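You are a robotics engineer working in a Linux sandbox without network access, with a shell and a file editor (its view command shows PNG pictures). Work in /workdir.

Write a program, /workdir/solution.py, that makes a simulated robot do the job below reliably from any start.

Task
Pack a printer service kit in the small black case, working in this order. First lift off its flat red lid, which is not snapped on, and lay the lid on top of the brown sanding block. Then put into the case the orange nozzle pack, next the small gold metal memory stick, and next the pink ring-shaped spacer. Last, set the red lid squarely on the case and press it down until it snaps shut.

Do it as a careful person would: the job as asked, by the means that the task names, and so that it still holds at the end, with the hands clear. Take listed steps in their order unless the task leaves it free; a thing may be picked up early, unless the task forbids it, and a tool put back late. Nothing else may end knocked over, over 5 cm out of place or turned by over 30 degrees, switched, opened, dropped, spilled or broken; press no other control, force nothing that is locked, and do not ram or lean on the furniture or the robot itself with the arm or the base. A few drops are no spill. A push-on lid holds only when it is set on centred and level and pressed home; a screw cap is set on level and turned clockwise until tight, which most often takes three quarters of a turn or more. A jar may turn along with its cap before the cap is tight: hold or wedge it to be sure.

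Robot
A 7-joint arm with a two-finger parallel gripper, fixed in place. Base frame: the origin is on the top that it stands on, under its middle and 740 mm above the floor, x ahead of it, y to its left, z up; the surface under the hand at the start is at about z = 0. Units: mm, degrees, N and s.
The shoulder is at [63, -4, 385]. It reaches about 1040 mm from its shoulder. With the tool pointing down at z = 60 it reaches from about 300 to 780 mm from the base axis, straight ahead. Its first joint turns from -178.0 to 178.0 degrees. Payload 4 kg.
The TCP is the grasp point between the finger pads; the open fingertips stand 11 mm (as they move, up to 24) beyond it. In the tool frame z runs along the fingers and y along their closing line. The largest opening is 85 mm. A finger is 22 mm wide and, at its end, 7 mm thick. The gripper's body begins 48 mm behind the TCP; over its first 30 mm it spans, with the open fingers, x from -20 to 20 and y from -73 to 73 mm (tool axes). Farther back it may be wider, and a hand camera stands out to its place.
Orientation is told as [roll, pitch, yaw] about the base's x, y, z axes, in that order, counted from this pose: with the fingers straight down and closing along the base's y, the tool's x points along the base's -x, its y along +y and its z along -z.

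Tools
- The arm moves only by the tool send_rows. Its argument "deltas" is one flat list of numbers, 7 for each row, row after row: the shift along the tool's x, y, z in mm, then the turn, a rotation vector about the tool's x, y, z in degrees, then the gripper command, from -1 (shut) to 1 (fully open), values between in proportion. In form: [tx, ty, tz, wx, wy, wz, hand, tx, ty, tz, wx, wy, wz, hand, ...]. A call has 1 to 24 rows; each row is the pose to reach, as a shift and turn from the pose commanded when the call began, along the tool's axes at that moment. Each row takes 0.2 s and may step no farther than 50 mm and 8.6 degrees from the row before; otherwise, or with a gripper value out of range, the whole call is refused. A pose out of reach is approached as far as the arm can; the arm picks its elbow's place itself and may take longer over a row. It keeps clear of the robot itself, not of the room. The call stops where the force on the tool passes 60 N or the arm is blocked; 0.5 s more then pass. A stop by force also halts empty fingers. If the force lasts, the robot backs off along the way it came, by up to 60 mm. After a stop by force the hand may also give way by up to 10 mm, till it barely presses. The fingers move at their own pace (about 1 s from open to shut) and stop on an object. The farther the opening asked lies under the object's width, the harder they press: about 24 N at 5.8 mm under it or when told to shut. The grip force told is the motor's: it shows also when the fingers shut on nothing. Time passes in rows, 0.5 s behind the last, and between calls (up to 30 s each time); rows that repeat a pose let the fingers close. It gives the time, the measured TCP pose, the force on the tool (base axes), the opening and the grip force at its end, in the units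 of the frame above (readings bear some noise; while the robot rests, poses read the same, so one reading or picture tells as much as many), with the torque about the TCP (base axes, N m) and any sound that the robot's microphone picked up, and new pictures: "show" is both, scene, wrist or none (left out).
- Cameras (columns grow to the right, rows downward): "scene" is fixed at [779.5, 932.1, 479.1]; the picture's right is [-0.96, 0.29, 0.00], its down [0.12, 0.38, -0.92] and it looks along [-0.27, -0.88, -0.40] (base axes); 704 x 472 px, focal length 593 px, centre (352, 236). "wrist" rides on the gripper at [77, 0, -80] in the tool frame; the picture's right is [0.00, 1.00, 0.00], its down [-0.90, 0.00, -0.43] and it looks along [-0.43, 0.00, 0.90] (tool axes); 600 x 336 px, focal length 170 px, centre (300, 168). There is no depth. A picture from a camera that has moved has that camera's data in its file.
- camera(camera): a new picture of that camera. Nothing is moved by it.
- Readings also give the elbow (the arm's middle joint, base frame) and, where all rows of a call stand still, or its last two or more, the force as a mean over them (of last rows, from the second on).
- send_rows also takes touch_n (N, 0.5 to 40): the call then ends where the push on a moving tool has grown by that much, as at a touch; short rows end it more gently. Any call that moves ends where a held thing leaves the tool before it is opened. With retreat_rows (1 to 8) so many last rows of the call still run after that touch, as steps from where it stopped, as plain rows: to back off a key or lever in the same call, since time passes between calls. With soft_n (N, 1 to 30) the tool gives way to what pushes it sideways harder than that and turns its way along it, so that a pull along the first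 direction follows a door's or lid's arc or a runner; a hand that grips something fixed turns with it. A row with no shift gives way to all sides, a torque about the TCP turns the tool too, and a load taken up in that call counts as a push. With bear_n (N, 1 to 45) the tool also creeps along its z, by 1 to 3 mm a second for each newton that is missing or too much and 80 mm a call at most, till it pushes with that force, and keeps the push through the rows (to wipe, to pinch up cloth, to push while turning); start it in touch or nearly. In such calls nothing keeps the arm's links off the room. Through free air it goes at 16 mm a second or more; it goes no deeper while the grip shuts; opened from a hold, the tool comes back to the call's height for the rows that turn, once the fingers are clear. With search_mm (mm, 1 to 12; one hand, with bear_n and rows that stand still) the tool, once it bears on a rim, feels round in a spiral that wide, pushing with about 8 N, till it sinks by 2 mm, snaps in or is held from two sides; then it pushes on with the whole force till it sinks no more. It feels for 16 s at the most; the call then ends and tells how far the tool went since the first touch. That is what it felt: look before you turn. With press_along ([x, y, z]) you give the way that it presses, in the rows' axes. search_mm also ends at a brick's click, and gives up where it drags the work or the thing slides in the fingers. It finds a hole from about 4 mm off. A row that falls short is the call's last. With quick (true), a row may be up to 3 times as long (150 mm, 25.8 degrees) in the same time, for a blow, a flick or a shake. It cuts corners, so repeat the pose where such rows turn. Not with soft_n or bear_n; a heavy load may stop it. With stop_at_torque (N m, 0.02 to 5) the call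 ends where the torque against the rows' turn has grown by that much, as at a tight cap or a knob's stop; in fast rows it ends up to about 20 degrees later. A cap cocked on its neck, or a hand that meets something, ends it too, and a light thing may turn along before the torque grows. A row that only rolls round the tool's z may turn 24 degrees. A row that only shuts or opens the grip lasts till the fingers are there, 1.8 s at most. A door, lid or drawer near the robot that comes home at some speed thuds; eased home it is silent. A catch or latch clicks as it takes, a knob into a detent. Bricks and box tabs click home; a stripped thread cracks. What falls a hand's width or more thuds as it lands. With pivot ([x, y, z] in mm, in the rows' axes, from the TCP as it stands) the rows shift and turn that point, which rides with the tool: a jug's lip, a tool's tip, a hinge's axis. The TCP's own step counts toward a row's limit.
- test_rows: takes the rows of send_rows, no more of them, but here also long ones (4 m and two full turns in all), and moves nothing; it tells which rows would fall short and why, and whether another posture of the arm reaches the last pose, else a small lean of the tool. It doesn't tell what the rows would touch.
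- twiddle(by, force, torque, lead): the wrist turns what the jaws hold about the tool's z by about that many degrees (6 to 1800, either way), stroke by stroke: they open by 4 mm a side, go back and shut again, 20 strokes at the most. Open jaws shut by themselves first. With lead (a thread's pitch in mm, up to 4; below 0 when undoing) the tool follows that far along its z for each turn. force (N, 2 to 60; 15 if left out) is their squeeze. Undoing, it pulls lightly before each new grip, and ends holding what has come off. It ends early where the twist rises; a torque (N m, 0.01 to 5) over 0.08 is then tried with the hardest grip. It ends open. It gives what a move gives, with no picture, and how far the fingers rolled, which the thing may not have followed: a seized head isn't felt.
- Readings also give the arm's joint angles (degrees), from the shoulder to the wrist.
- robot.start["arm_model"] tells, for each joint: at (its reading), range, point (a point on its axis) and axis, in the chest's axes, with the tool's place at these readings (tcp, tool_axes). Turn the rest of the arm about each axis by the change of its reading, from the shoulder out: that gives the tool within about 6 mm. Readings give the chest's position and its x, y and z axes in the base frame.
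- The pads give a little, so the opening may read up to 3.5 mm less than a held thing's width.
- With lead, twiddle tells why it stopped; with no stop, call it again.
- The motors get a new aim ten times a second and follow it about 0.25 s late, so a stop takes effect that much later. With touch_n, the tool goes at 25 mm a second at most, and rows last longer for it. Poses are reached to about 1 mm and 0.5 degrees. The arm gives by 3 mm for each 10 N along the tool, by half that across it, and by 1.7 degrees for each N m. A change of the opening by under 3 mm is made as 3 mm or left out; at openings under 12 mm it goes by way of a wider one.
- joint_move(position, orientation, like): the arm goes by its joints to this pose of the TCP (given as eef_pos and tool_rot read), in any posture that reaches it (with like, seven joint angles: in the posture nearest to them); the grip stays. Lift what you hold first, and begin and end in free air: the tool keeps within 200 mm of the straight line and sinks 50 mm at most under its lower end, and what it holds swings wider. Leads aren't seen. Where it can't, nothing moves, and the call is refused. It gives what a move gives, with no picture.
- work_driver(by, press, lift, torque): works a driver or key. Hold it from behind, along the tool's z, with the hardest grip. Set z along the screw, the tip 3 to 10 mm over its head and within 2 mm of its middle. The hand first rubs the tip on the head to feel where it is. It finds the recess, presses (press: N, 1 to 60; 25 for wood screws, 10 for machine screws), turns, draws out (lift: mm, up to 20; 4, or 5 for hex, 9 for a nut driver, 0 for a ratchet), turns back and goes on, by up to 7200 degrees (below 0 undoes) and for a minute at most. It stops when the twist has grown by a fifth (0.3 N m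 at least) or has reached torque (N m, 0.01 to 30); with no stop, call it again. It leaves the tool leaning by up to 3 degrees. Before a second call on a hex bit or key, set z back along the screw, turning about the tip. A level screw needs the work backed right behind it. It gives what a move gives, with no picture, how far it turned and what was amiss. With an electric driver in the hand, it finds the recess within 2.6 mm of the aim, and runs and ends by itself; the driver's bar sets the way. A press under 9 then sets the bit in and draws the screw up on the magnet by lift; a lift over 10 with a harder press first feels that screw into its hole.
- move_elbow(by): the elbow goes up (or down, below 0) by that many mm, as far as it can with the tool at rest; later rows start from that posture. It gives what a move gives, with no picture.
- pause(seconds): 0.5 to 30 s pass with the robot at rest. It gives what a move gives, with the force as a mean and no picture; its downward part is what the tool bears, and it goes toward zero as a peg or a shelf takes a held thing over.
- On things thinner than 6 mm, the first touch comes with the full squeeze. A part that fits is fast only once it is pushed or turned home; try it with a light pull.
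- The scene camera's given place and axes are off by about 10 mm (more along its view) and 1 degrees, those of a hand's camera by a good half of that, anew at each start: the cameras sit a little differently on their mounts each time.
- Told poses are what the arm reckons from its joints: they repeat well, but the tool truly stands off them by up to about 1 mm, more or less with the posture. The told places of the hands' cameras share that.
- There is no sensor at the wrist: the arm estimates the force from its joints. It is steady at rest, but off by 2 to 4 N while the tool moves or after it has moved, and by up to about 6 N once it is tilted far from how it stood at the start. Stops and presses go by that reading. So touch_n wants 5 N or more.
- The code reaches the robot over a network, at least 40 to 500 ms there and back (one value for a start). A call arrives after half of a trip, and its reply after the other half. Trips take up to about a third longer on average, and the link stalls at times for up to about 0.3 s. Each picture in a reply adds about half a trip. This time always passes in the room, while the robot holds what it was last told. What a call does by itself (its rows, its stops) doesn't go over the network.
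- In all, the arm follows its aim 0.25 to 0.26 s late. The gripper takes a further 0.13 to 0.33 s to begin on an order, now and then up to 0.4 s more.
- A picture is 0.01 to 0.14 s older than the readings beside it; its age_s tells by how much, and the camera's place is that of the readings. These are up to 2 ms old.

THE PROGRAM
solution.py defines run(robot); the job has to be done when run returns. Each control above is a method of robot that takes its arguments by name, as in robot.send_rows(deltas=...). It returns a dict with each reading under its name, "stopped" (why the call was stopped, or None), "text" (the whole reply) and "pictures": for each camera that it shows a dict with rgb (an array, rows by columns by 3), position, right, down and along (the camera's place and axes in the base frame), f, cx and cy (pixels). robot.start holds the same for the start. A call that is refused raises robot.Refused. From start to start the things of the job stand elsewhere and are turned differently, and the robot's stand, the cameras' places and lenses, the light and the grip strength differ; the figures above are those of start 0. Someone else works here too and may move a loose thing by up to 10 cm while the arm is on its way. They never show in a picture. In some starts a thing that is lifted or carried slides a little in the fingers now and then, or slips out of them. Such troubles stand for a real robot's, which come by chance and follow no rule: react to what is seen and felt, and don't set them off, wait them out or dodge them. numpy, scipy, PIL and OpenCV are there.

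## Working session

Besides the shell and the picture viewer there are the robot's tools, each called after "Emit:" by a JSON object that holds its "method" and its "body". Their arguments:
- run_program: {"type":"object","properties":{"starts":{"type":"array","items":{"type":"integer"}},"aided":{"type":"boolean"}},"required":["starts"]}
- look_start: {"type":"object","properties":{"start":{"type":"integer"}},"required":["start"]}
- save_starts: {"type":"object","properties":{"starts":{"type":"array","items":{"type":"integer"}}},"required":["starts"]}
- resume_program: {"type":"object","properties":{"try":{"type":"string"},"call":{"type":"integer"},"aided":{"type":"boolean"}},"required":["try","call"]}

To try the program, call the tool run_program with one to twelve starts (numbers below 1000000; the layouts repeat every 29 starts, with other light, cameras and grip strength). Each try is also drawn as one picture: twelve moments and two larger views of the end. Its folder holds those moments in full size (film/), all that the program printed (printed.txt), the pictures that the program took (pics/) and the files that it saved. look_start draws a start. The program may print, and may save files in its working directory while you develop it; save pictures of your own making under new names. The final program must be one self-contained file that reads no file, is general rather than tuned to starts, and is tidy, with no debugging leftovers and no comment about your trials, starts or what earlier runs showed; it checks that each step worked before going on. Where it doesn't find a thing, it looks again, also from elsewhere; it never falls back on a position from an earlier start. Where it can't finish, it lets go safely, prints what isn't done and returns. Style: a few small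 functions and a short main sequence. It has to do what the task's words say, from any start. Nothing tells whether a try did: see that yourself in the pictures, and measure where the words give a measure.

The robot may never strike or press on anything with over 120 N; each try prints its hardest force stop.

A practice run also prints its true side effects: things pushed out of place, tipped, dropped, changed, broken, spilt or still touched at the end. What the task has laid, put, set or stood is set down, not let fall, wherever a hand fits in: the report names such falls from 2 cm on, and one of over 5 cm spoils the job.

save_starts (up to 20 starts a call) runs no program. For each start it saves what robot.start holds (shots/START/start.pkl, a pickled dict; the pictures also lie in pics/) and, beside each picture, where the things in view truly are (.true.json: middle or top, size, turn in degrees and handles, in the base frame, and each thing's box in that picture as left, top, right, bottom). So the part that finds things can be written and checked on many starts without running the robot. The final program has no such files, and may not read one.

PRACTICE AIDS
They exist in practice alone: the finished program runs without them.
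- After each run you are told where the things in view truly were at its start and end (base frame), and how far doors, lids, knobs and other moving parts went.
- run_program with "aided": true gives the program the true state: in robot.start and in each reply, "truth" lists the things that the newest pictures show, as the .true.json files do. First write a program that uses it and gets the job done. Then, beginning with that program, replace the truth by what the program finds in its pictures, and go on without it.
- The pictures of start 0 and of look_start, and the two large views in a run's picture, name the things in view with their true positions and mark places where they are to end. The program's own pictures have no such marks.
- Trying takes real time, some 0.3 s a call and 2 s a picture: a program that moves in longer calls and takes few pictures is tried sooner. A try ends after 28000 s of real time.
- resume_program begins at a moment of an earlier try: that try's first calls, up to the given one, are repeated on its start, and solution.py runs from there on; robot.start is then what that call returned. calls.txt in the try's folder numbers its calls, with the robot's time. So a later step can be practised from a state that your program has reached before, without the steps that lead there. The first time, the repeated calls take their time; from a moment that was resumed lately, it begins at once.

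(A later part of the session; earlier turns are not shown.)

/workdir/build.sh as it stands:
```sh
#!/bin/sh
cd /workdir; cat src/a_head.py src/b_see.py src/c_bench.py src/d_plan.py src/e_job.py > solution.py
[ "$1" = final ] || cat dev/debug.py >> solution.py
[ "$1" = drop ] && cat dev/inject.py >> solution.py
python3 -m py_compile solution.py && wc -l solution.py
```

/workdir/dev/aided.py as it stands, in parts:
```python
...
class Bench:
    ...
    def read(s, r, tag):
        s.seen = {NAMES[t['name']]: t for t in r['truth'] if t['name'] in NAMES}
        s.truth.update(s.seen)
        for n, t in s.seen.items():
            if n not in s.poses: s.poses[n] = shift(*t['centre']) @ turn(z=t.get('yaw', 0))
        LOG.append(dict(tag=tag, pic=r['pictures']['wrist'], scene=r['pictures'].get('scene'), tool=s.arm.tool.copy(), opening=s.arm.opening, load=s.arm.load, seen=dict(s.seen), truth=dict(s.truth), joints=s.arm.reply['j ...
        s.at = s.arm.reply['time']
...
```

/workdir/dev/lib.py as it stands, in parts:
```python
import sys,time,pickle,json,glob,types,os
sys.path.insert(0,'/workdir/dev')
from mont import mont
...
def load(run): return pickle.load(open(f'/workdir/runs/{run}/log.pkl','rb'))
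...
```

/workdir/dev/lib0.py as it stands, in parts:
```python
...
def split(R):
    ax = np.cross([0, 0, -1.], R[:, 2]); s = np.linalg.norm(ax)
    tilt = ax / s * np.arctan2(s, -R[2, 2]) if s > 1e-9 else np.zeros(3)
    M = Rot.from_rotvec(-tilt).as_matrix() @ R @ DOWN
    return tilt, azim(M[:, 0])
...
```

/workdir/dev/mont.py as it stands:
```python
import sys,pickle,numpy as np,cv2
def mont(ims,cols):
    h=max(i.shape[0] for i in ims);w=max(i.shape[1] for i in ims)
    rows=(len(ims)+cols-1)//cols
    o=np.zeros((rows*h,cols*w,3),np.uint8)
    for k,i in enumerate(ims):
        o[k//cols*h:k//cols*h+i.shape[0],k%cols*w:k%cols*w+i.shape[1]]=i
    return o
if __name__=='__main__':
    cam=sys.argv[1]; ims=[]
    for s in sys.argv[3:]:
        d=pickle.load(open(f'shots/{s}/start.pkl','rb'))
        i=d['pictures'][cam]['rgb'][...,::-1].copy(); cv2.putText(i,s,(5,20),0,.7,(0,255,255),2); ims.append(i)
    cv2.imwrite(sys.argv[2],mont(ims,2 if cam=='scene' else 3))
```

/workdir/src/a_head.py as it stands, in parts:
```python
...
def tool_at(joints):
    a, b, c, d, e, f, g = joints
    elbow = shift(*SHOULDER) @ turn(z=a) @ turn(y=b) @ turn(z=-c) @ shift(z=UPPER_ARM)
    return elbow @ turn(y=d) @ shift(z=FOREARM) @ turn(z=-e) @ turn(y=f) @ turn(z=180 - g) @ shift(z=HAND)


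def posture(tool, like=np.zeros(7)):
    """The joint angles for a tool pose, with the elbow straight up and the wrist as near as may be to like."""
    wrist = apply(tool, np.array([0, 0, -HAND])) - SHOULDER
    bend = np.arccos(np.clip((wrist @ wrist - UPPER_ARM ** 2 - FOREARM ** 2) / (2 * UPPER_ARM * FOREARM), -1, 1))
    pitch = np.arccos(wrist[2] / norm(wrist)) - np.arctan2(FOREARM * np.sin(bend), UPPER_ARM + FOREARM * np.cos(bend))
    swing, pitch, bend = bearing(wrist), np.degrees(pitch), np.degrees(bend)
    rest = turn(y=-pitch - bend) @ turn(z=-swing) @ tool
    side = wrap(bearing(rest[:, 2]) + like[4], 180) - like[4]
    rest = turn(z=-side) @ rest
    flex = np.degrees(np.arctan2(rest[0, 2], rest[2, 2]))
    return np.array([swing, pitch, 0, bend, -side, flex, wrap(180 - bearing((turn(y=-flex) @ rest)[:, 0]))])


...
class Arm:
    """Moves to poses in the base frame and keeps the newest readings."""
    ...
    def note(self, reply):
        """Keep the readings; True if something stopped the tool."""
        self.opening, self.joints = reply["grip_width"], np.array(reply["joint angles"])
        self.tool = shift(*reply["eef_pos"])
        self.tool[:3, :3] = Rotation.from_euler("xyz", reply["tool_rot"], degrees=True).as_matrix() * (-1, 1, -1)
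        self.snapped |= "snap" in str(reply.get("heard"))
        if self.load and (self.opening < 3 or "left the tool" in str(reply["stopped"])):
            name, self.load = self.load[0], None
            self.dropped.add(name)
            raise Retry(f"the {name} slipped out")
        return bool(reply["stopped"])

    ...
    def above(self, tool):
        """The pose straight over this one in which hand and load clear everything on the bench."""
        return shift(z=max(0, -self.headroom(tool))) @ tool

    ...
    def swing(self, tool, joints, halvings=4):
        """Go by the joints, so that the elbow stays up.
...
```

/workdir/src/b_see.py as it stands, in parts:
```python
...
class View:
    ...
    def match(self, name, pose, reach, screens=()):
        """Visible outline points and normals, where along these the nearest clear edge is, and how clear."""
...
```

View /tmp/o.png

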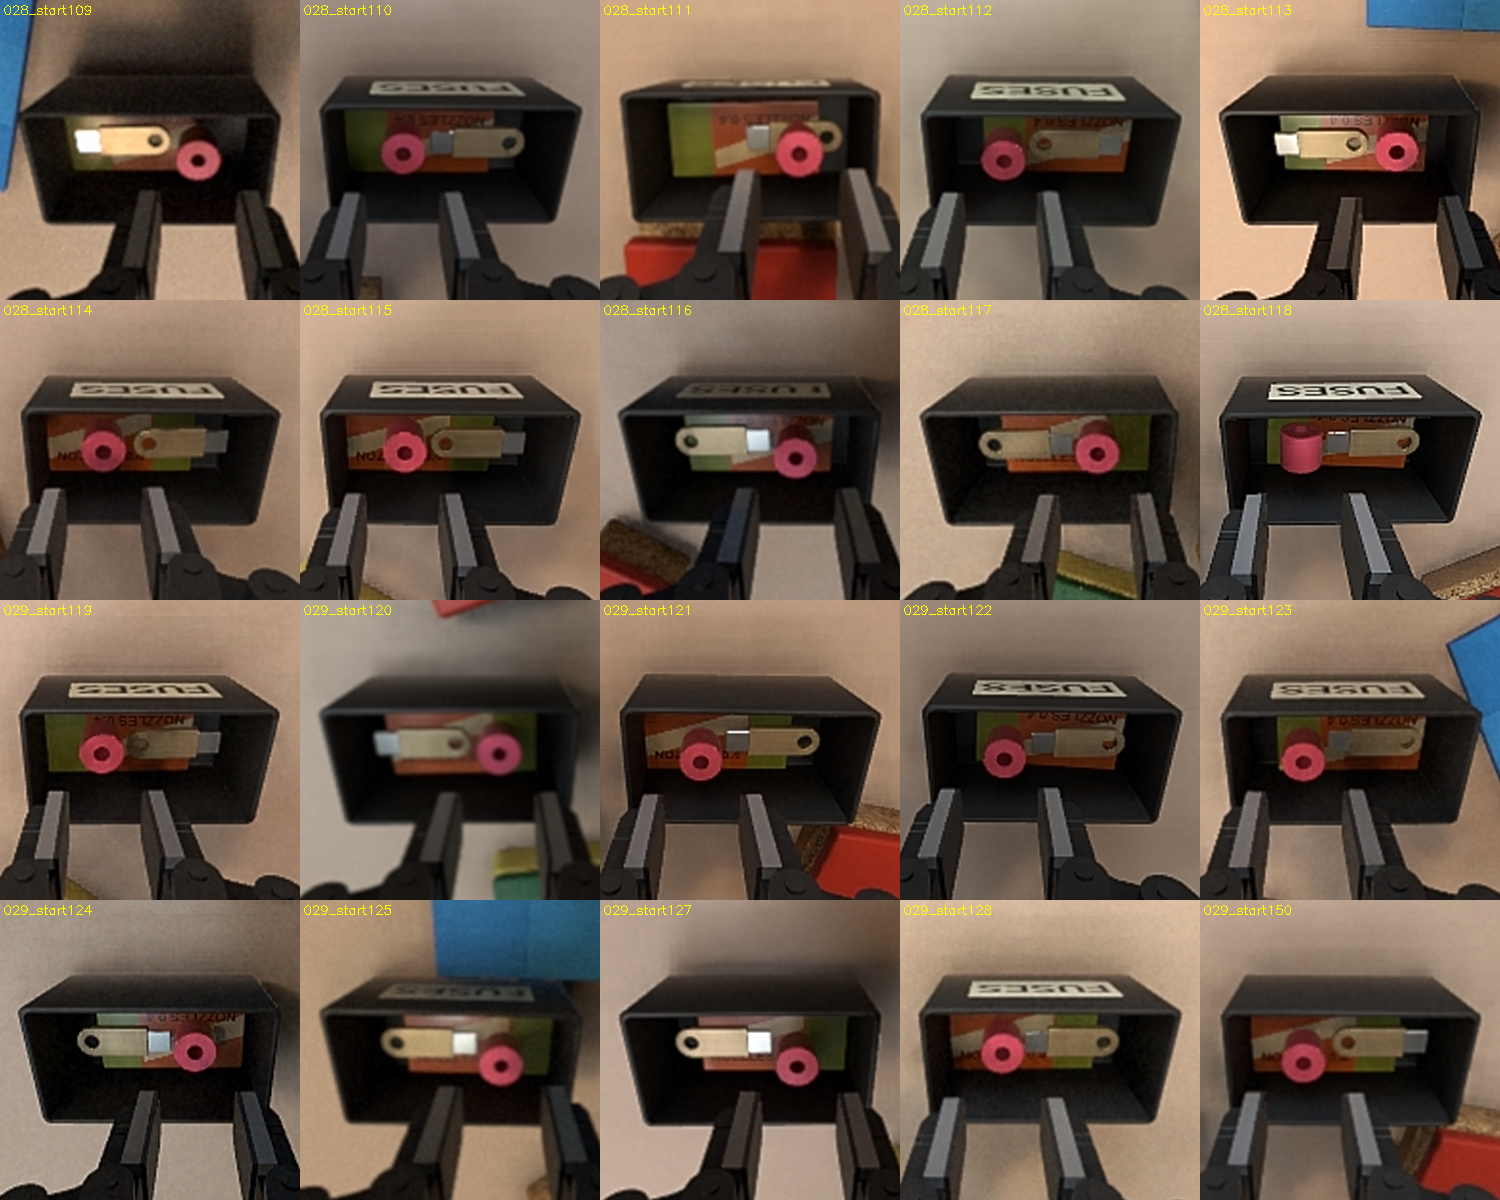

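```bash
cd /workdir && grep -v '#\|^pic' runs/028_start111/events.txt | cut -c1-140 | sed -n '/grip stick/,/grip lid/p'; ./build.sh final && cp solution.py old/solution_029_final.py; ./build.sh drop
```

```text
161 grip stick (np.int64(16), np.int64(36), 0.0, array([149., 348.,  25.]), 0)
167 fit stick 0.73 [148.0, 348.0, 3.0] moved 1
167 grip stick (np.int64(16), np.int64(36), 0.0, array([148., 348.,  25.]), 0)
184 load stick [ 0.   0.  22.4] [420.0, 244.0, 88.0]
184 fit case 0.82 [400.0, 344.0, 30.0] moved 1
185 load stick [ 1.  -0.2 21.8] [421.0, 344.0, 88.0]
185 fit case 0.8 [399.0, 344.0, 30.0] moved 1
195 fit case 0.77 [399.0, 344.0, 30.0] moved 1
195 fit stick 0.77 [418.0, 344.0, 25.0] moved 1
195 grip spacer (np.int64(22), np.int64(42), 0.5, array([596., 464.,  33.]), 12)
201 fit spacer 0.76 [598.0, 466.0, 10.0] moved 0
201 grip spacer (np.int64(22), np.int64(42), 0.5, array([596., 464.,  33.]), 12)
216 load spacer [ 0.9  0.2 21.5] [479.0, 345.0, 98.0]
216 fit case 0.7 [399.0, 345.0, 30.0] moved 1
218 load spacer [ 3.9  0.2 18. ] [379.0, 348.0, 101.0]
218 fit case 0.97 [400.0, 344.0, 30.0] moved 1
222 load spacer [ 3.4  0.1 18.1] [420.0, 344.0, 95.0]
222 fit case 0.87 [399.0, 344.0, 30.0] moved 1
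232 fit case 0.69 [399.0, 344.0, 30.0] moved 0
232 fit spacer 0.79 [420.0, 340.0, 32.0] moved 7
232 grip lid (np.int64(62), np.int64(70), 1.0, array([384., 261.,  50.]), 0)
1112 solution.py
1185 solution.py
```

Emit:
{"method": "run_program", "body": {"starts": [30,31,33,35,37,39], "aided": true}}

```text
start 30: the program ran to its end; ended at 153 s after 98 calls; force stops 0; side effects: wire brush was pushed out of place; tweezers was pushed out of place; sanding block was pushed out of place; screwdriver was pushed out of place; fuse case was pushed out of place; bracket grey was pushed out of place; picture: runs/030_start30/film.png
truly, at the start (base frame, mm): fuse case lid middle [363.0, 228.0, 67.0], turned -57.0 degrees; sanding block middle [381.0, 68.0, 15.0], turned -62.0 degrees; nozzle pack middle [708.0, 428.0, 9.0], turned 170.0 degrees; fuse case middle [362.0, 228.0, 30.0], turned -57.0 degrees; metal memory stick middle [414.0, 406.0, 3.0], turned -171.0 degrees; pink printed spacer middle [470.0, 124.0, 10.0], turned 34.0 degrees; sponge middle [250.0, 150.0, 16.0]
truly, at the end (base frame, mm): fuse case lid middle [365.0, 224.0, 56.0], turned -147.0 degrees; sanding block middle [463.0, -27.0, 15.0], turned -88.0 degrees; nozzle pack middle [708.0, 428.0, 9.0], turned 170.0 degrees; fuse case middle [322.0, 300.0, 30.0], turned -64.0 degrees; metal memory stick middle [414.0, 406.0, 3.0], turned -171.0 degrees; pink printed spacer middle [508.0, 89.0, 10.0], turned 65.0 degrees; sponge middle [224.0, 196.0, 16.0]; tweezer leaf middle [496.0, 15.0, 4.0], turned to -0.0 degrees (shut 0.0, open 4.0); steel tweezers middle [500.0, 21.0, 4.0], turned 97.0 degrees; pink printed cube middle [588.0, -38.0, 13.0], turned 116.0 degrees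; grey printed bracket middle [526.0, -89.0, 18.0], turned -91.0 degrees; microfibre cloth middle [23.0, 55.0, 3.0], its own corners [[171.0, 222.0, 3.0], [-142.0, 205.0, 4.0], [-128.0, -111.0, 3.0], [191.0, -95.0, 5.0]], 100% lying open
truly, parts that move: tweezer leaf turns from 0 (shut) to 4 (open) degrees: -0 at the start, -0 to -0 on the way, -0 at the end; sliding caliper jaw slides from 0 (shut) to 150 (open) mm: 21 at the start, 21 to 21 on the way, 21 at the end
87 DROP lid [421. 181.  96.]
104 RETRY the block doesn't stay put
114 RETRY the lid didn't come to rest where it should
130 RETRY the hand was stopped on its way
131 RETRY the hand was stopped on its way
133 RETRY the hand was stopped on its way
134 RETRY the hand was stopped on its way
135 RETRY the hand was stopped on its way
136 RETRY the hand was stopped on its way
137 RETRY the hand was stopped on its way
138 RETRY the hand was stopped on its way
139 RETRY the hand was stopped on its way
140 RETRY the hand was stopped on its way
Stopped: the hand was stopped on its way. Not done: lay the lid on the sanding block; put the nozzle pack into the case; put the memory stick into the case; put the spacer into the case; snap the lid shut on the case.
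end 153 snapped False cpu 10

start 31: the program ran to its end; ended at 375 s after 154 calls; force stops 0; side effects: nozzle pack on the floor; nozzle pack was dropped, not set down; picture: runs/030_start31/film.png
truly, at the start (base frame, mm): fuse case lid middle [388.0, 207.0, 67.0], turned 180.0 degrees; sanding block middle [526.0, 74.0, 15.0], turned 29.0 degrees; nozzle pack middle [394.0, 310.0, 9.0], turned 177.0 degrees; fuse case middle [388.0, 207.0, 30.0], turned 180.0 degrees; metal memory stick middle [240.0, 448.0, 3.0], turned -161.0 degrees; pink printed spacer middle [561.0, 393.0, 10.0], turned 130.0 degrees; steel tweezers middle [434.0, -30.0, 4.0], turned 166.0 degrees; tweezer leaf middle [437.0, -36.0, 4.0], turned to -0.0 degrees (shut 0.0, open 4.0); grey printed bracket middle [490.0, -102.0, 18.0], turned -32.0 degrees; pink printed cube middle [588.0, -38.0, 13.0], turned 116.0 degrees; blue printed gear middle [585.0, -100.0, 10.0], turned 79.0 degrees; cross screwdriver middle [480.0, -170.0, 15.0], turned -178.0 degrees; blue printed hook middle [651.0, -73.0, 8.0], turned -106.0 degrees; wire brush middle [300.0, -118.0, 20.0], turned -179.0 degrees; green printed cube middle [710.0, -15.0, 13.0], turned -143.0 degrees; insulating tape middle [280.0, -320.0, 430.0], turned 180.0 degrees
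truly, at the end (base frame, mm): fuse case lid middle [526.0, 73.0, 36.0], turned -150.0 degrees; sanding block middle [526.0, 74.0, 15.0], turned 29.0 degrees; fuse case middle [388.0, 208.0, 30.0], turned 180.0 degrees; metal memory stick middle [240.0, 448.0, 3.0], turned -161.0 degrees; pink printed spacer middle [561.0, 393.0, 10.0], turned 130.0 degrees; stuck first layer middle [750.0, 140.0, 9.0], turned 180.0 degrees; spare build plate middle [750.0, 140.0, 3.0], turned 180.0 degrees; green printed cube middle [710.0, -15.0, 13.0], turned -143.0 degrees; pink printed cube middle [588.0, -38.0, 13.0], turned 116.0 degrees; ruler middle [750.0, 35.0, 2.0], turned 180.0 degrees; blue printed hook middle [651.0, -73.0, 8.0], turned -106.0 degrees; orange printed gear middle [765.0, -50.0, 10.0], turned 180.0 degrees; blue printed gear middle [585.0, -100.0, 10.0], turned 79.0 degrees; steel tweezers middle [434.0, -30.0, 4.0], turned 166.0 degrees; orange printed star middle [818.0, -19.0, 6.0], turned 153.0 degrees; tweezer leaf middle [437.0, -36.0, 4.0], turned to -0.0 degrees (shut 0.0, open 4.0)
truly, parts that move: tweezer leaf turns from 0 (shut) to 4 (open) degrees: -0 at the start, -0 to -0 on the way, -0 at the end
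52 RETRY the views of the lid don't agree
147 DROP lid [525.  80.  91.]
150 RETRY the lid slipped out
230 DROP pack [364. 478. 120.]
234 RETRY the pack slipped out
282 DROP pack [354. 495. 122.]
284 heard thud
286 RETRY the pack slipped out
322 confirm pack [388. 208.  13.] False pic 45
Stopped: the pack can't be found. Not done: put the nozzle pack into the case; put the memory stick into the case; put the spacer into the case; snap the lid shut on the case.
end 375 snapped False cpu 33

start 33: the program ran to its end; ended at 473 s after 245 calls; force stops 0; side effects: none; picture: runs/030_start33/film.png
truly, at the start (base frame, mm): fuse case lid middle [417.0, -105.0, 67.0], turned -132.0 degrees; sanding block middle [503.0, -193.0, 15.0], turned 156.0 degrees; nozzle pack middle [721.0, -103.0, 9.0], turned 86.0 degrees; fuse case middle [417.0, -104.0, 30.0], turned -132.0 degrees; metal memory stick middle [275.0, 95.0, 3.0], turned 110.0 degrees; pink printed spacer middle [595.0, -50.0, 10.0], turned 112.0 degrees; sponge middle [283.0, -71.0, 16.0]
truly, at the end (base frame, mm): fuse case lid middle [414.0, -105.0, 67.0], turned -132.0 degrees; sanding block middle [503.0, -193.0, 15.0], turned 156.0 degrees; fuse case middle [417.0, -105.0, 30.0], turned -132.0 degrees; sponge middle [283.0, -71.0, 16.0]; tweezer leaf middle [284.0, -334.0, 4.0], turned to -0.0 degrees (shut 0.0, open 4.0); steel tweezers middle [285.0, -328.0, 4.0], turned 121.0 degrees; grey printed bracket middle [274.0, -419.0, 18.0], turned -77.0 degrees; pink printed cube middle [389.0, -443.0, 13.0], turned 71.0 degrees; wire brush middle [129.0, -296.0, 20.0], turned 136.0 degrees; microfibre cloth middle [55.0, 22.0, 3.0], its own corners [[280.0, 35.0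, 3.0], [45.0, 245.0, 4.0], [-169.0, 12.0, 3.0], [66.0, -203.0, 5.0]], 100% lying open; blue printed gear middle [343.0, -484.0, 10.0], turned 34.0 degrees; stuck first layer middle [629.0, -431.0, 9.0], turned 135.0 degrees; spare build plate middle [629.0, -431.0, 3.0], turned 135.0 degrees; cross screwdriver middle [219.0, -460.0, 15.0], turned 137.0 degrees; blue printed hook middle [408.0, -512.0, 8.0], turned -151.0 degrees; green printed cube middle [491.0, -513.0, 13.0], turned 172.0 degrees
truly, parts that move: tweezer leaf turns from 0 (shut) to 4 (open) degrees: -0 at the start, -0 to -0 on the way, -0 at the end
107 DROP lid [ 517. -104.   92.]
110 RETRY the lid slipped out
175 DROP pack [ 468. -172.  122.]
178 RETRY the pack slipped out
206 DROP pack [ 554. -122.  108.]
209 RETRY the pack slipped out
299 DROP stick [463. -61.  96.]
302 RETRY the stick slipped out
367 DROP spacer [565. -25. 104.]
368 heard thud
370 RETRY the spacer slipped out
end 473 snapped True cpu 42

start 35: the program ran to its end; ended at 616 s after 320 calls; force stops 0; side effects: none; picture: runs/030_start35/film.png
truly, at the start (base frame, mm): fuse case lid middle [449.0, 362.0, 67.0], turned 180.0 degrees; sanding block middle [462.0, 145.0, 15.0], turned 48.0 degrees; nozzle pack middle [687.0, 361.0, 9.0], turned -141.0 degrees; fuse case middle [450.0, 362.0, 30.0], turned 180.0 degrees; metal memory stick middle [378.0, 521.0, 3.0], turned -160.0 degrees; pink printed spacer middle [595.0, 529.0, 10.0], turned 165.0 degrees; pink printed cube middle [588.0, 12.0, 13.0], turned 116.0 degrees; steel tweezers middle [434.0, 20.0, 4.0], turned 166.0 degrees; grey printed bracket middle [490.0, -52.0, 18.0], turned -32.0 degrees; blue printed gear middle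 [585.0, -50.0, 10.0], turned 79.0 degrees; tweezer leaf middle [437.0, 14.0, 4.0], turned to -0.0 degrees (shut 0.0, open 4.0); blue printed hook middle [651.0, -23.0, 8.0], turned -106.0 degrees; green printed cube middle [710.0, 35.0, 13.0], turned -143.0 degrees; cross screwdriver middle [480.0, -120.0, 15.0], turned -178.0 degrees; white printed spacer middle [698.0, -66.0, 10.0], turned 42.0 degrees; hex key middle [670.0, -115.0, 3.0], turned -175.0 degrees
truly, at the end (base frame, mm): fuse case lid middle [450.0, 365.0, 67.0], turned -180.0 degrees; sanding block middle [463.0, 145.0, 15.0], turned 48.0 degrees; fuse case middle [450.0, 365.0, 30.0], turned -180.0 degrees; sponge middle [250.0, 200.0, 16.0]; stuck first layer middle [748.0, 195.0, 9.0], turned 178.0 degrees; spare build plate middle [748.0, 195.0, 3.0], turned 178.0 degrees; steel tweezers middle [434.0, 20.0, 4.0], turned 166.0 degrees; tweezer leaf middle [437.0, 14.0, 4.0], turned to -0.0 degrees (shut 0.0, open 4.0); pink printed cube middle [588.0, 12.0, 13.0], turned 116.0 degrees; grey printed bracket middle [490.0, -52.0, 18.0], turned -32.0 degrees; ruler middle [750.0, 85.0, 2.0], turned 180.0 degrees
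truly, parts that move: tweezer leaf turns from 0 (shut) to 4 (open) degrees: -0 at the start, -0 to -0 on the way, -0 at the end
122 DROP lid [444. 168.  91.]
125 RETRY the lid slipped out
188 DROP pack [617. 261. 111.]
192 RETRY the pack slipped out
222 DROP pack [546. 326. 101.]
225 RETRY the pack slipped out
348 DROP stick [471. 266.  90.]
350 heard thud
351 RETRY the stick slipped out
412 DROP spacer [557. 414.  98.]
414 heard thud
415 RETRY the spacer slipped out
563 LAID lid True [554. 396. 128.] [63. 66.  1. 76. 66. 62. 45.]
563 RETRY the lid didn't snap shut
end 616 snapped True cpu 55

start 37: the program ran to its end; ended at 439 s after 216 calls; force stops 0; side effects: none; picture: runs/030_start37/film.png
truly, at the start (base frame, mm): fuse case lid middle [247.0, -525.0, 67.0], turned -171.0 degrees; sanding block middle [65.0, -272.0, 15.0], turned -63.0 degrees; nozzle pack middle [391.0, -628.0, 9.0], turned -49.0 degrees; fuse case middle [248.0, -525.0, 30.0], turned -171.0 degrees; metal memory stick middle [504.0, -494.0, 3.0], turned -143.0 degrees; pink printed spacer middle [348.0, -307.0, 10.0], turned 31.0 degrees; sponge middle [200.0, -250.0, 16.0]
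truly, at the end (base frame, mm): fuse case lid middle [250.0, -528.0, 66.0], turned -171.0 degrees; sanding block middle [65.0, -272.0, 15.0], turned -63.0 degrees; fuse case middle [250.0, -528.0, 30.0], turned -171.0 degrees; stuck first layer middle [190.0, -750.0, 9.0], turned 90.0 degrees; spare build plate middle [190.0, -750.0, 3.0], turned 90.0 degrees; pink printed cube middle [12.0, -588.0, 13.0], turned 26.0 degrees; steel tweezers middle [20.0, -434.0, 4.0], turned 76.0 degrees; tweezer leaf middle [14.0, -437.0, 4.0], turned to -0.0 degrees (shut 0.0, open 4.0); sponge middle [199.0, -250.0, 16.0]; green printed cube middle [35.0, -710.0, 13.0], turned 127.0 degrees; ruler middle [85.0, -750.0, 2.0], turned 90.0 degrees; grey printed bracket middle [-52.0, -490.0, 18.0], turned -122.0 degrees; blue printed hook middle [-23.0, -651.0, 8.0], turned 164.0 degrees; blue printed gear middle [-50.0, -585.0, 10.0], turned -11.0 degrees; orange printed gear middle [0.0, -765.0, 10.0], turned 90.0 degrees; white printed spacer middle [-66.0, -698.0, 10.0], turned -48.0 degrees
truly, parts that move: tweezer leaf turns from 0 (shut) to 4 (open) degrees: -0 at the start, -0 to -0 on the way, -0 at the end; sliding caliper jaw slides from 0 (shut) to 150 (open) mm: 21 at the start, 21 to 21 on the way, 21 at the end
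111 DROP lid [ 177. -296.   94.]
114 RETRY the lid slipped out
186 DROP pack [ 260. -424.  121.]
189 RETRY the pack slipped out
219 RETRY the pack slipped out
258 DROP pack [ 228. -507.  122.]
261 RETRY the pack slipped out
310 DROP stick [ 266. -506.   88.]
314 RETRY the stick slipped out
345 DROP spacer [ 237. -476.   99.]
346 heard thud
348 RETRY the spacer slipped out
end 438 snapped True cpu 33

start 39: the program ran to its end; ended at 596 s after 322 calls; force stops 0; side effects: none; picture: runs/030_start39/film.png
truly, at the start (base frame, mm): fuse case lid middle [424.0, 225.0, 67.0], turned -134.0 degrees; sanding block middle [519.0, 73.0, 15.0], turned -79.0 degrees; nozzle pack middle [505.0, 411.0, 9.0], turned 3.0 degrees; fuse case middle [425.0, 225.0, 30.0], turned -134.0 degrees; metal memory stick middle [341.0, 424.0, 3.0], turned 150.0 degrees; pink printed spacer middle [406.0, 320.0, 10.0], turned -36.0 degrees; sponge middle [250.0, 150.0, 16.0]
truly, at the end (base frame, mm): fuse case lid middle [425.0, 227.0, 67.0], turned -134.0 degrees; sanding block middle [519.0, 73.0, 15.0], turned -79.0 degrees; fuse case middle [425.0, 227.0, 30.0], turned -134.0 degrees; sponge middle [250.0, 150.0, 16.0]; steel tweezers middle [434.0, -30.0, 4.0], turned 166.0 degrees; tweezer leaf middle [437.0, -36.0, 4.0], turned to -0.0 degrees (shut 0.0, open 4.0); pink printed cube middle [588.0, -38.0, 13.0], turned 116.0 degrees; grey printed bracket middle [490.0, -102.0, 18.0], turned -32.0 degrees; stuck first layer middle [756.0, 140.0, 9.0], turned 179.0 degrees; spare build plate middle [756.0, 140.0, 3.0], turned 179.0 degrees; blue printed gear middle [585.0, -100.0, 10.0], turned 79.0 degrees; green printed cube middle [710.0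, -15.0, 13.0], turned -143.0 degrees; wire brush middle [300.0, -118.0, 20.0], turned -179.0 degrees; blue printed hook middle [651.0, -73.0, 8.0], turned -106.0 degrees; ruler middle [750.0, 35.0, 2.0], turned 180.0 degrees; cross screwdriver middle [480.0, -170.0, 15.0], turned -178.0 degrees
truly, parts that move: tweezer leaf turns from 0 (shut) to 4 (open) degrees: -0 at the start, -0 to -0 on the way, -0 at the end
85 DROP lid [432. 172.  97.]
88 RETRY the lid slipped out
134 LAID lid True [577. 356. 113.] [ 56.  63.   2.  78.  58.  53. -39.]
134 RETRY the lid had to be moved first
164 RETRY the lid slipped out
175 LAID lid False [412. 246. 250.] [ 37.  16.   0. 129.  15.  10. -20.]
191 DRAGGED lid
191 RETRY the lid had to be moved first
255 DROP pack [522. 478. 102.]
258 RETRY the pack slipped out
308 DROP pack [486. 183. 122.]
311 RETRY the pack slipped out
392 DROP stick [500. 201.  88.]
395 RETRY the stick slipped out
437 LAID stick True [601. 358. 104.] [33. 64. -0. 57.  0. 60. -3.]
437 RETRY the stick had to be moved first
502 DROP spacer [354. 161.  98.]
505 RETRY the spacer slipped out
end 596 snapped True cpu 55
```

```bash
cd /workdir && sed -n '/grip lid/,$p' runs/030_start30/events.txt | cut -c1-190 | head -64
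```

```text
71 grip lid (np.int64(62), np.int64(82), 0.6, array([362., 231.,  83.]), 16)
72 #42 send_rows [466.4, 149.5, 127.2] [28, 42, 0, 106, 18, 38, -28] w82.4/0.0 F[1.0, 0.0, 0.8] None None
77 #43 joint_move [361.9, 231.4, 132.8] [49, 38, -1, 116, 30, 34, 47] w82.4/0.0 F[0.4, 1.5, -0.2] None None
pic 23 wrist
77 fit lid 0.97 [-0.1, 1.6, 0.0] moved 1
77 grip lid (np.int64(62), np.int64(82), 0.6, array([361., 232.,  83.]), 16)
78 #45 send_rows [362.1, 231.4, 132.8] [49, 38, -1, 116, 30, 34, 47] w82.4/0.1 F[0.4, 1.5, -0.3] None None
79 #46 send_rows [360.7, 232.0, 132.8] [49, 38, -1, 116, 30, 34, 47] w82.4/0.1 F[0.7, 0.1, 0.2] None None
82 #47 send_rows [361.3, 232.0, 82.9] [51, 46, 2, 116, 32, 27, 43] w82.4/0.1 F[0.4, 0.9, -0.4] None None
84 #48 send_rows [361.2, 232.0, 83.2] [51, 46, 2, 116, 32, 27, 43] w61.9/39.3 F[0.5, 1.0, -0.1] None None
86 #49 send_rows [361.3, 232.3, 116.9] [49, 41, -1, 116, 31, 32, 46] w61.9/38.8 F[1.2, -0.3, 1.1] None None
87 #50 joint_move [419.7, 183.7, 112.1] [38, 42, 0, 114, 32, 31, 53] w61.9/38.5 F[1.8, 0.5, -0.1] None None
87 DROP lid [421. 181.  96.]
88 #51 send_rows [419.5, 183.6, 112.0] [38, 42, 0, 114, 32, 31, 53] w70.7/0.0 F[2.1, 0.5, -0.3] None None
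90 #52 send_rows [419.5, 183.6, 112.0] [38, 42, 0, 114, 32, 30, 53] w12.0/39.9 F[2.3, 0.7, -0.4] None None
91 #53 joint_move [470.8, 121.0, 111.9] [27, 43, 0, 112, 34, 30, 60] w11.7/39.4 F[-1.5, 4.2, 11.0] None None
pic 24 wrist
91 load lid [ 1.6  0.  16.1] [-2.9, 6.4, 40.0]
91 fit block 1.11 [0.5, 0.9, 0.0] moved 1
94 #55 joint_move [380.1, 70.9, 111.9] [27, 38, 0, 131, 54, 20, 38] w11.7/40.1 F[1.2, -1.0, 1.3] None None
pic 25 wrist
94 load lid [ 1.6  0.  16.1] [-2.7, 6.3, 40.0]
94 fit block 0.83 [0.3, 1.8, 0.0] moved 37
96 #57 joint_move [339.4, 55.4, 112.1] [29, 37, 1, 139, 71, 16, 18] w11.7/39.8 F[-0.4, -0.5, 0.5] None None
pic 26 wrist
96 load lid [ 1.6  0.  16.1] [-3.3, 6.7, 40.2]
96 fit block 0.81 [0.6, 1.6, 0.0] moved 43
99 #59 joint_move [332.2, 51.9, 112.4] [26, 37, 0, 132, 36, 23, 10] w11.7/39.8 F[0.9, -0.7, -0.4] None None
101 #60 joint_move [326.1, 46.1, 113.5] [15, 38, 0, 128, 10, 28, 1] w11.7/39.9 F[3.7, -3.9, 6.2] None None
104 #61 joint_move [309.3, 35.3, 111.8] [-9, 37, 0, 137, -42, 20, -14] w11.7/39.9 F[2.7, -0.3, 0.5] None None
pic 27 wrist
104 load lid [ 1.6  0.  16.1] [4.2, -7.0, 39.9]
104 fit block 1.24 [1.7, -0.9, 0.0] moved 69
104 RETRY the block doesn't stay put
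107 #63 joint_move [226.0, 140.1, 112.0] [31, 37, 0, 136, -16, 23, -6] w11.7/40.1 F[2.8, -1.3, -1.2] None None
pic 28 wrist
107 load lid [ 1.6  0.  16.1] [7.1, 1.8, 40.1]
107 fit block 1.14 [2.2, 0.8, 0.0] moved 5
109 #65 joint_move [237.2, 43.0, 111.8] [13, 36, 0, 140, -1, 19, 1] w11.7/39.9 F[1.0, -0.2, 0.4] None None
pic 29 wrist
109 load lid [ 1.6  0.  16.1] [6.4, 1.4, 39.9]
109 fit block 1.16 [2.3, 1.5, 0.0] moved 61
111 #67 joint_move [241.8, -17.3, 111.7] [0, 36, 0, 141, 12, 18, 2] w11.7/39.9 F[2.9, -1.1, 0.5] None None
pic 30 wrist
111 load lid [ 1.6  0.  16.1] [7.0, 1.1, 39.8]
111 fit block 0.42 [5.3, 2.3, 0.0] moved 60
111 not spotted block pic 30
112 #69 send_rows [242.8, -16.7, 111.8] [0, 36, 0, 141, 11, 19, 2] w11.7/39.6 F[2.9, -0.9, 0.8] None None
113 #70 send_rows [242.8, -16.7, 111.8] [0, 36, 0, 141, 11, 19, 2] w11.7/39.6 F[1.0, -0.5, 0.6] stopped in row 2: the force on the tool changed by as much as was asked; the commanded pose no
114 #71 send_rows [242.8, -16.7, 111.8] [0, 36, 0, 141, 11, 19, 2] w11.7/39.9 F[3.6, -1.2, 0.0] stopped in row 2: the force on the tool changed by as much as was asked; the commanded pose no
114 RETRY the lid didn't come to rest where it should
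116 #72 joint_move [265.4, -114.0, 111.8] [-19, 37, 0, 134, 20, 24, 14] w11.7/39.7 F[1.4, 1.2, 0.4] None None
pic 31 wrist
116 load lid [ 1.6  0.  16.1] [7.5, 0.5, 39.9]
116 fit block 0.0 [-18.6, 149.8, 0.0] moved 10
116 not spotted block pic 31
pic 32 wrist
120 #75 joint_move [298.0, -34.5, 258.5] [12, 18, 0, 124, 18, 59, -28] w11.7/40.0 F[3.5, -0.5, -1.1] None None
pic 33 wrist
120 fit block 0.89 [2.6, -2.8, 0.0] moved 159
123 #77 joint_move [274.4, -107.8, 217.3] [11, 24, 2, 135, 38, 47, -62] w11.7/40.0 F[1.8, -1.8, 1.9] None None
125 #78 joint_move [251.3, -182.6, 169.3] [-5, 32, 2, 142, 65, 34, -89] w11.7/39.9 F[1.7, -0.3, 0.0] None None
pic 34 wrist
125 fit block 0.84 [3.0, -0.7, 0.0] moved 2
```

View /workdir/runs/030_start30/film.png

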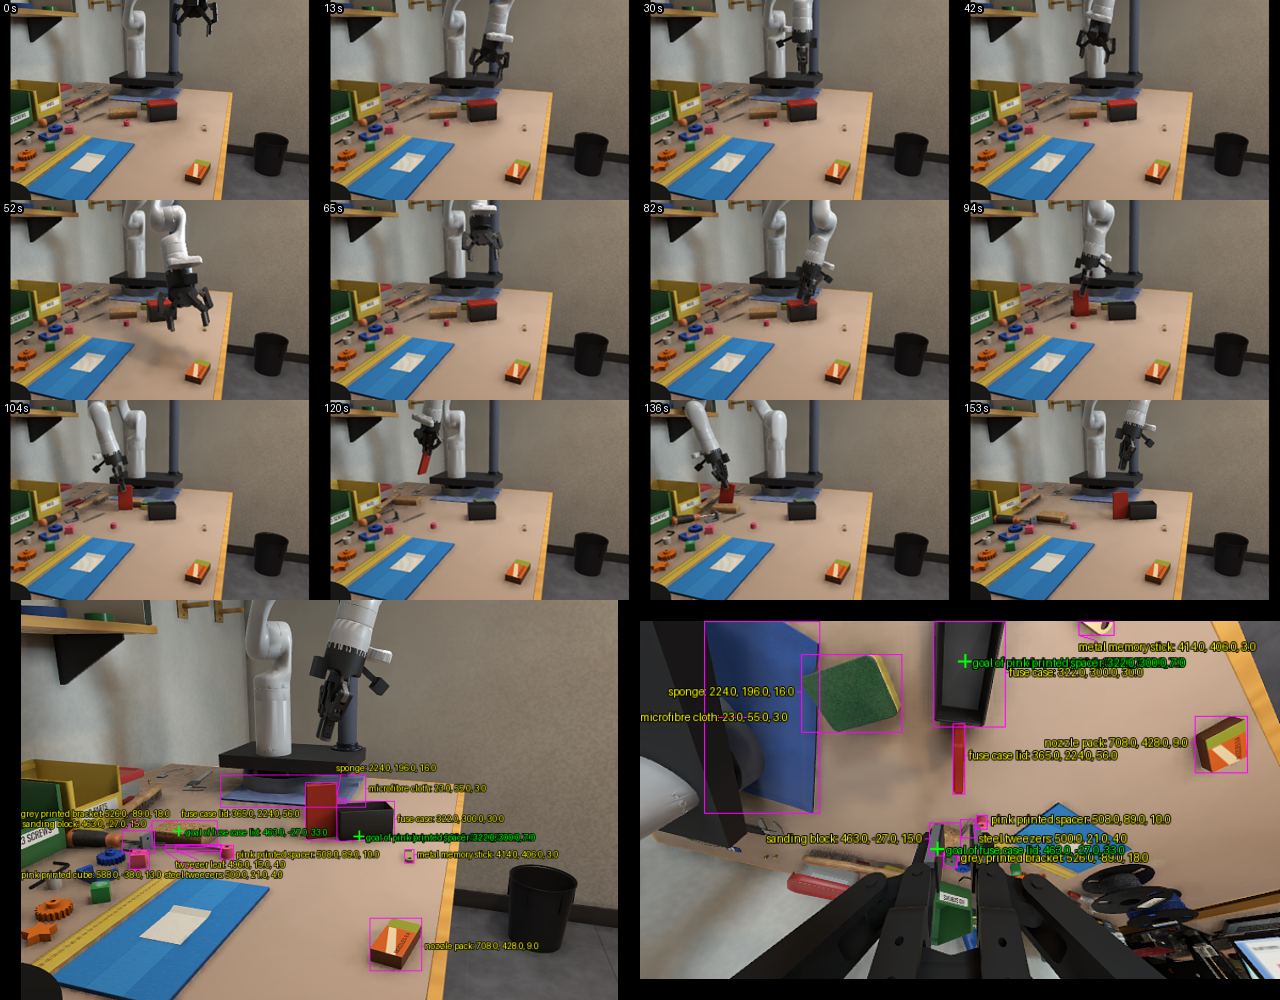

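```bash
cd /workdir && sed -n '/^125 fit block/,$p' runs/030_start30/events.txt | cut -c1-230 | head -9; echo; sed -n '/grip pack/,/^286/p' runs/030_start31/events.txt | grep -v '^pic' | cut -c1-130 | head -70 | awk 'NR<26 || NR>40'
```

```text
125 fit block 0.84 [3.0, -0.7, 0.0] moved 2
125 confirm block [239. -18.  15.] True pic 34
128 #80 joint_move [267.3, -179.1, 135.3] [-26, 38, 0, 122, 21, 41, -48] w11.7/39.6 F[2.9, -0.7, 3.4] None None
130 #81 joint_move [268.0, -155.9, 122.2] [-36, 38, 0, 124, 2, 36, -30] w12.0/39.4 F[2.8, -1.0, -1.0] the arm was blocked (forearm on something outside); the commanded pose is now the measured one None
130 RETRY the hand was stopped on its way
131 #82 joint_move [285.3, -148.3, 120.4] [-35, 39, 0, 123, -3, 36, -29] w11.7/39.8 F[2.5, 1.8, -1.4] the arm was blocked; the commanded pose is now the measured one None
131 RETRY the hand was stopped on its way
133 #83 joint_move [312.8, -134.2, 120.0] [-34, 39, 0, 121, -9, 37, -28] w11.7/39.4 F[1.2, -0.2, -0.9] the arm was blocked; the commanded pose is now the measured one None
133 RETRY the hand was stopped on its way

196 grip pack (40, 60, 0.7, array([352., 313.,  27.]), 34)
198 #91 send_rows [525.3, 72.9, 105.6] [8, 46, -2, 102, 3, 33, 19] w60.5/0.1 F[0.8, 1.6, -0.6] None None
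201 #92 joint_move [456.7, 331.5, 112.2] [40, 43, 0, 114, -14, 4, -11] w60.5/0.1 F[-0.5, -0.5, -0.1] None None
204 #93 joint_move [402.4, 380.2, 113.6] [54, 44, 0, 120, -51, -13, 4] w60.5/0.1 F[-0.3, 0.1, 0.1] None None
207 #94 joint_move [351.7, 313.8, 106.8] [70, 46, 0, 126, -84, -32, 13] w60.5/0.0 F[1.3, 1.1, 1.4] None None
207 fit pack 0.91 [0.1, 0.5, 0.0] moved 1
207 grip pack (40, 60, 0.7, array([351., 313.,  27.]), 34)
209 #96 send_rows [351.8, 313.7, 106.8] [70, 46, 0, 126, -84, -32, 13] w60.5/0.0 F[1.4, 1.1, 1.6] None None
211 #97 send_rows [350.9, 313.1, 106.6] [70, 46, 0, 126, -85, -32, 14] w60.5/0.1 F[1.2, 0.1, 0.8] None None
216 #98 send_rows [351.4, 313.1, 27.9] [69, 60, -1, 124, -70, -36, -4] w60.5/0.0 F[0.3, -1.0, 1.5] None None
218 #99 send_rows [351.0, 313.0, 27.9] [69, 60, -1, 124, -69, -37, -5] w39.5/24.6 F[0.7, -1.0, 1.1] None None
220 #100 send_rows [351.5, 312.4, 122.7] [71, 44, 2, 127, -88, -32, 17] w39.5/24.3 F[0.1, -0.7, -1.0] None None
224 #101 joint_move [347.0, 344.8, 131.4] [61, 39, 0, 133, -42, -23, -21] w39.2/24.6 F[0.8, 0.1, -0.1] None None
226 #102 joint_move [344.0, 383.1, 141.0] [55, 37, -1, 126, -23, -8, -34] w39.2/24.5 F[-0.6, 1.1, -1.4] None None
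228 #103 joint_move [340.4, 424.3, 148.6] [55, 38, 0, 115, -23, 7, -34] w39.2/24.0 F[-0.4, -1.5, 0.1] None None
230 #104 joint_move [339.0, 464.1, 156.6] [52, 40, 0, 105, -35, 22, -20] w39.2/24.5 F[-1.6, 0.0, -1.9] None None
230 DROP pack [364. 478. 120.]
232 #105 send_rows [338.9, 463.8, 156.6] [52, 40, 0, 105, -35, 22, -20] w47.5/0.0 F[-1.4, -0.1, -1.7] None None
234 #106 send_rows [338.9, 463.7, 156.5] [52, 40, 0, 105, -35, 22, -20] w0.0/21.0 F[-1.5, -0.2, -1.5] None None
234 RETRY the pack slipped out
236 #107 send_rows [339.0, 463.7, 156.5] [52, 40, 0, 105, -35, 22, -20] w8.0/0.0 F[-1.3, -0.3, -1.6] None None
241 #109 joint_move [355.5, 395.8, 214.3] [39, 35, -2, 100, -28, 44, 35] w8.0/0.0 F[-1.9, 2.0, -2.2] None None
241 fit pack 0.86 [-4.0, 1.7, -10.2] moved 2
244 #111 joint_move [337.1, 428.6, 113.3] [45, 47, 0, 102, -39, 32, 44] w8.0/0.1 F[-0.6, 0.7, 1.8] None None
244 fit pack 0.87 [-2.6, -0.2, -2.1] moved 8
279 #125 joint_move [323.0, 459.6, 173.1] [42, 41, -1, 112, -76, 31, 39] w40.0/25.1 F[-0.7, 2.6, -1.8] None None
282 #126 joint_move [336.3, 477.6, 163.3] [47, 47, 1, 90, -36, 46, -12] w40.0/25.2 F[-1.1, 1.2, -0.5] None None
282 DROP pack [354. 495. 122.]
284 #127 send_rows [336.2, 477.6, 163.6] [47, 47, 1, 90, -36, 46, -11] w48.8/0.1 F[-0.9, 1.4, -0.3] None thud
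284 heard thud
286 #128 send_rows [336.2, 477.6, 163.5] [47, 47, 1, 90, -36, 46, -11] w0.0/19.7 F[-1.0, 1.6, -0.5] None None
```

```bash
cd /workdir && cat > dev/swing_test.py <<'E'
"""replay the loaded travels of logged runs on an exact arm; how far does the load stray from the straight line?"""
import sys,re; sys.path.insert(0,'/workdir/dev')
from lib import *
class Fake:
    class Refused(Exception): pass
    def __init__(s,j): s.start=s.rep(j); s.path=[np.array(j,float)]
    def rep(s,j):
        t=tool_at(j); return {'grip_width':39,'joint angles':list(j),'eef_pos':t[:3,3],'tool_rot':Rotation.from_matrix(t[:3,:3]*(-1,1,-1)).as_euler('xyz',degrees=True),'stopped':None}
    def joint_move(s,position,orientation,like): s.path.append(np.array(like)); return s.rep(like)
def cases(pats):
    for d in sorted(sum((glob.glob(f'/workdir/runs/{p}_*') for p in pats),[])):
        L=None; lines=open(d+'/events.txt').read().split('\n'); prev=None
        for i,l in enumerate(lines):
            m=re.match(r'\d+ #\d+ (\w+) \[.*?\] (\[.*?\]) w',l)
            if m:
                if m[1]=='send_rows': prev=eval(m[2])
                last=eval(m[2])
            if l.startswith('pic') and i+1<len(lines) and ' load ' in lines[i+1] and prev and 'joint_move' in lines[i-1]:
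                L=L or load(os.path.basename(d)); e=L[int(l.split()[1])]
                yield os.path.basename(d),prev,e['tool'],e['load']; prev=last
import pickle
f='/tmp/swings.pkl'
if not os.path.exists(f): pickle.dump(list(cases(['027','028','029','030'])),open(f,'wb'))
out=[]
for run,j,goal,ld in pickle.load(open(f,'rb')):
    r=Fake(j); arm=Arm(r); arm.load=ld; goal=arm.above(goal)
    arm.swing(goal,posture(goal))
    P=np.array([(tool_at(q)@ld[1])[:2,3] for a,b in zip(r.path,r.path[1:]) for q in np.linspace(a,b,6)])
    a,b=P[0],P[-1]; t=np.clip((P-a)@(b-a)/max((b-a)@(b-a),1),0,1); dev=norm(P-a-t[:,None]*(b-a),axis=1)
    out.append((round(dev.max()),run,ld[0],len(r.path)-1,P[dev.argmax()].round().tolist(),j,posture(goal).round().astype(int).tolist()))
out.sort(reverse=True)
for o in out[:int(sys.argv[1])]: print(*o)
print(len(out),'moves',sum(o[3] for o in out),'p90',np.percentile([o[0] for o in out],90))
E
OMP_NUM_THREADS=1 python3 dev/swing_test.py 12
```

```text
28 029_start124 spacer 1 [242.0, -468.0] [-45, 45, 2, 97, 1, 49, 6] [-83, 51, 0, 85, 0, 45, 2]
28 028_start116 spacer 1 [633.0, 286.0] [35, 62, 1, 55, -2, 50, 6] [14, 46, 0, 97, 0, 37, -21]
28 028_start111 stick 1 [317.0, 314.0] [74, 36, -2, 123, 3, 21, 39] [34, 42, 0, 109, 0, 28, -34]
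27 028_start109 stick 2 [328.0, 93.0] [40, 36, 2, 130, -26, 28, -21] [-28, 45, 0, 99, 0, 36, 4]
27 027_start102 spacer 1 [413.0, 355.0] [64, 46, -2, 96, 0, 50, -5] [31, 51, 0, 84, 0, 45, 59]
25 029_start128 lid 1 [404.0, 61.0] [-5, 37, 1, 130, 2, 29, 2] [18, 49, 0, 95, -6, 51, -13]
24 029_start124 stick 1 [354.0, -477.0] [-48, 65, -1, 50, 1, 65, 83] [-66, 45, 0, 103, 0, 32, 74]
24 027_start105 spacer 1 [366.0, 196.0] [54, 37, -2, 122, 4, 34, 2] [18, 39, 0, 113, 0, 27, -41]
23 030_start37 stick 1 [350.0, -479.0] [-49, 65, -1, 50, 1, 65, 84] [-66, 45, 0, 103, 0, 33, 75]
23 028_start115 spacer 1 [365.0, 309.0] [59, 47, -2, 94, 1, 52, -1] [26, 47, 0, 95, 6, 49, 18]
23 027_start126 stick 1 [431.0, 332.0] [56, 47, 0, 93, 0, 40, -87] [20, 46, 0, 99, 0, 35, 25]
23 027_start105 pack 5 [495.0, 370.0] [50, 57, 1, 90, -87, -25, 55] [42, 42, 0, 95, 5, 53, 21]
365 moves 502 p90 16.0
```

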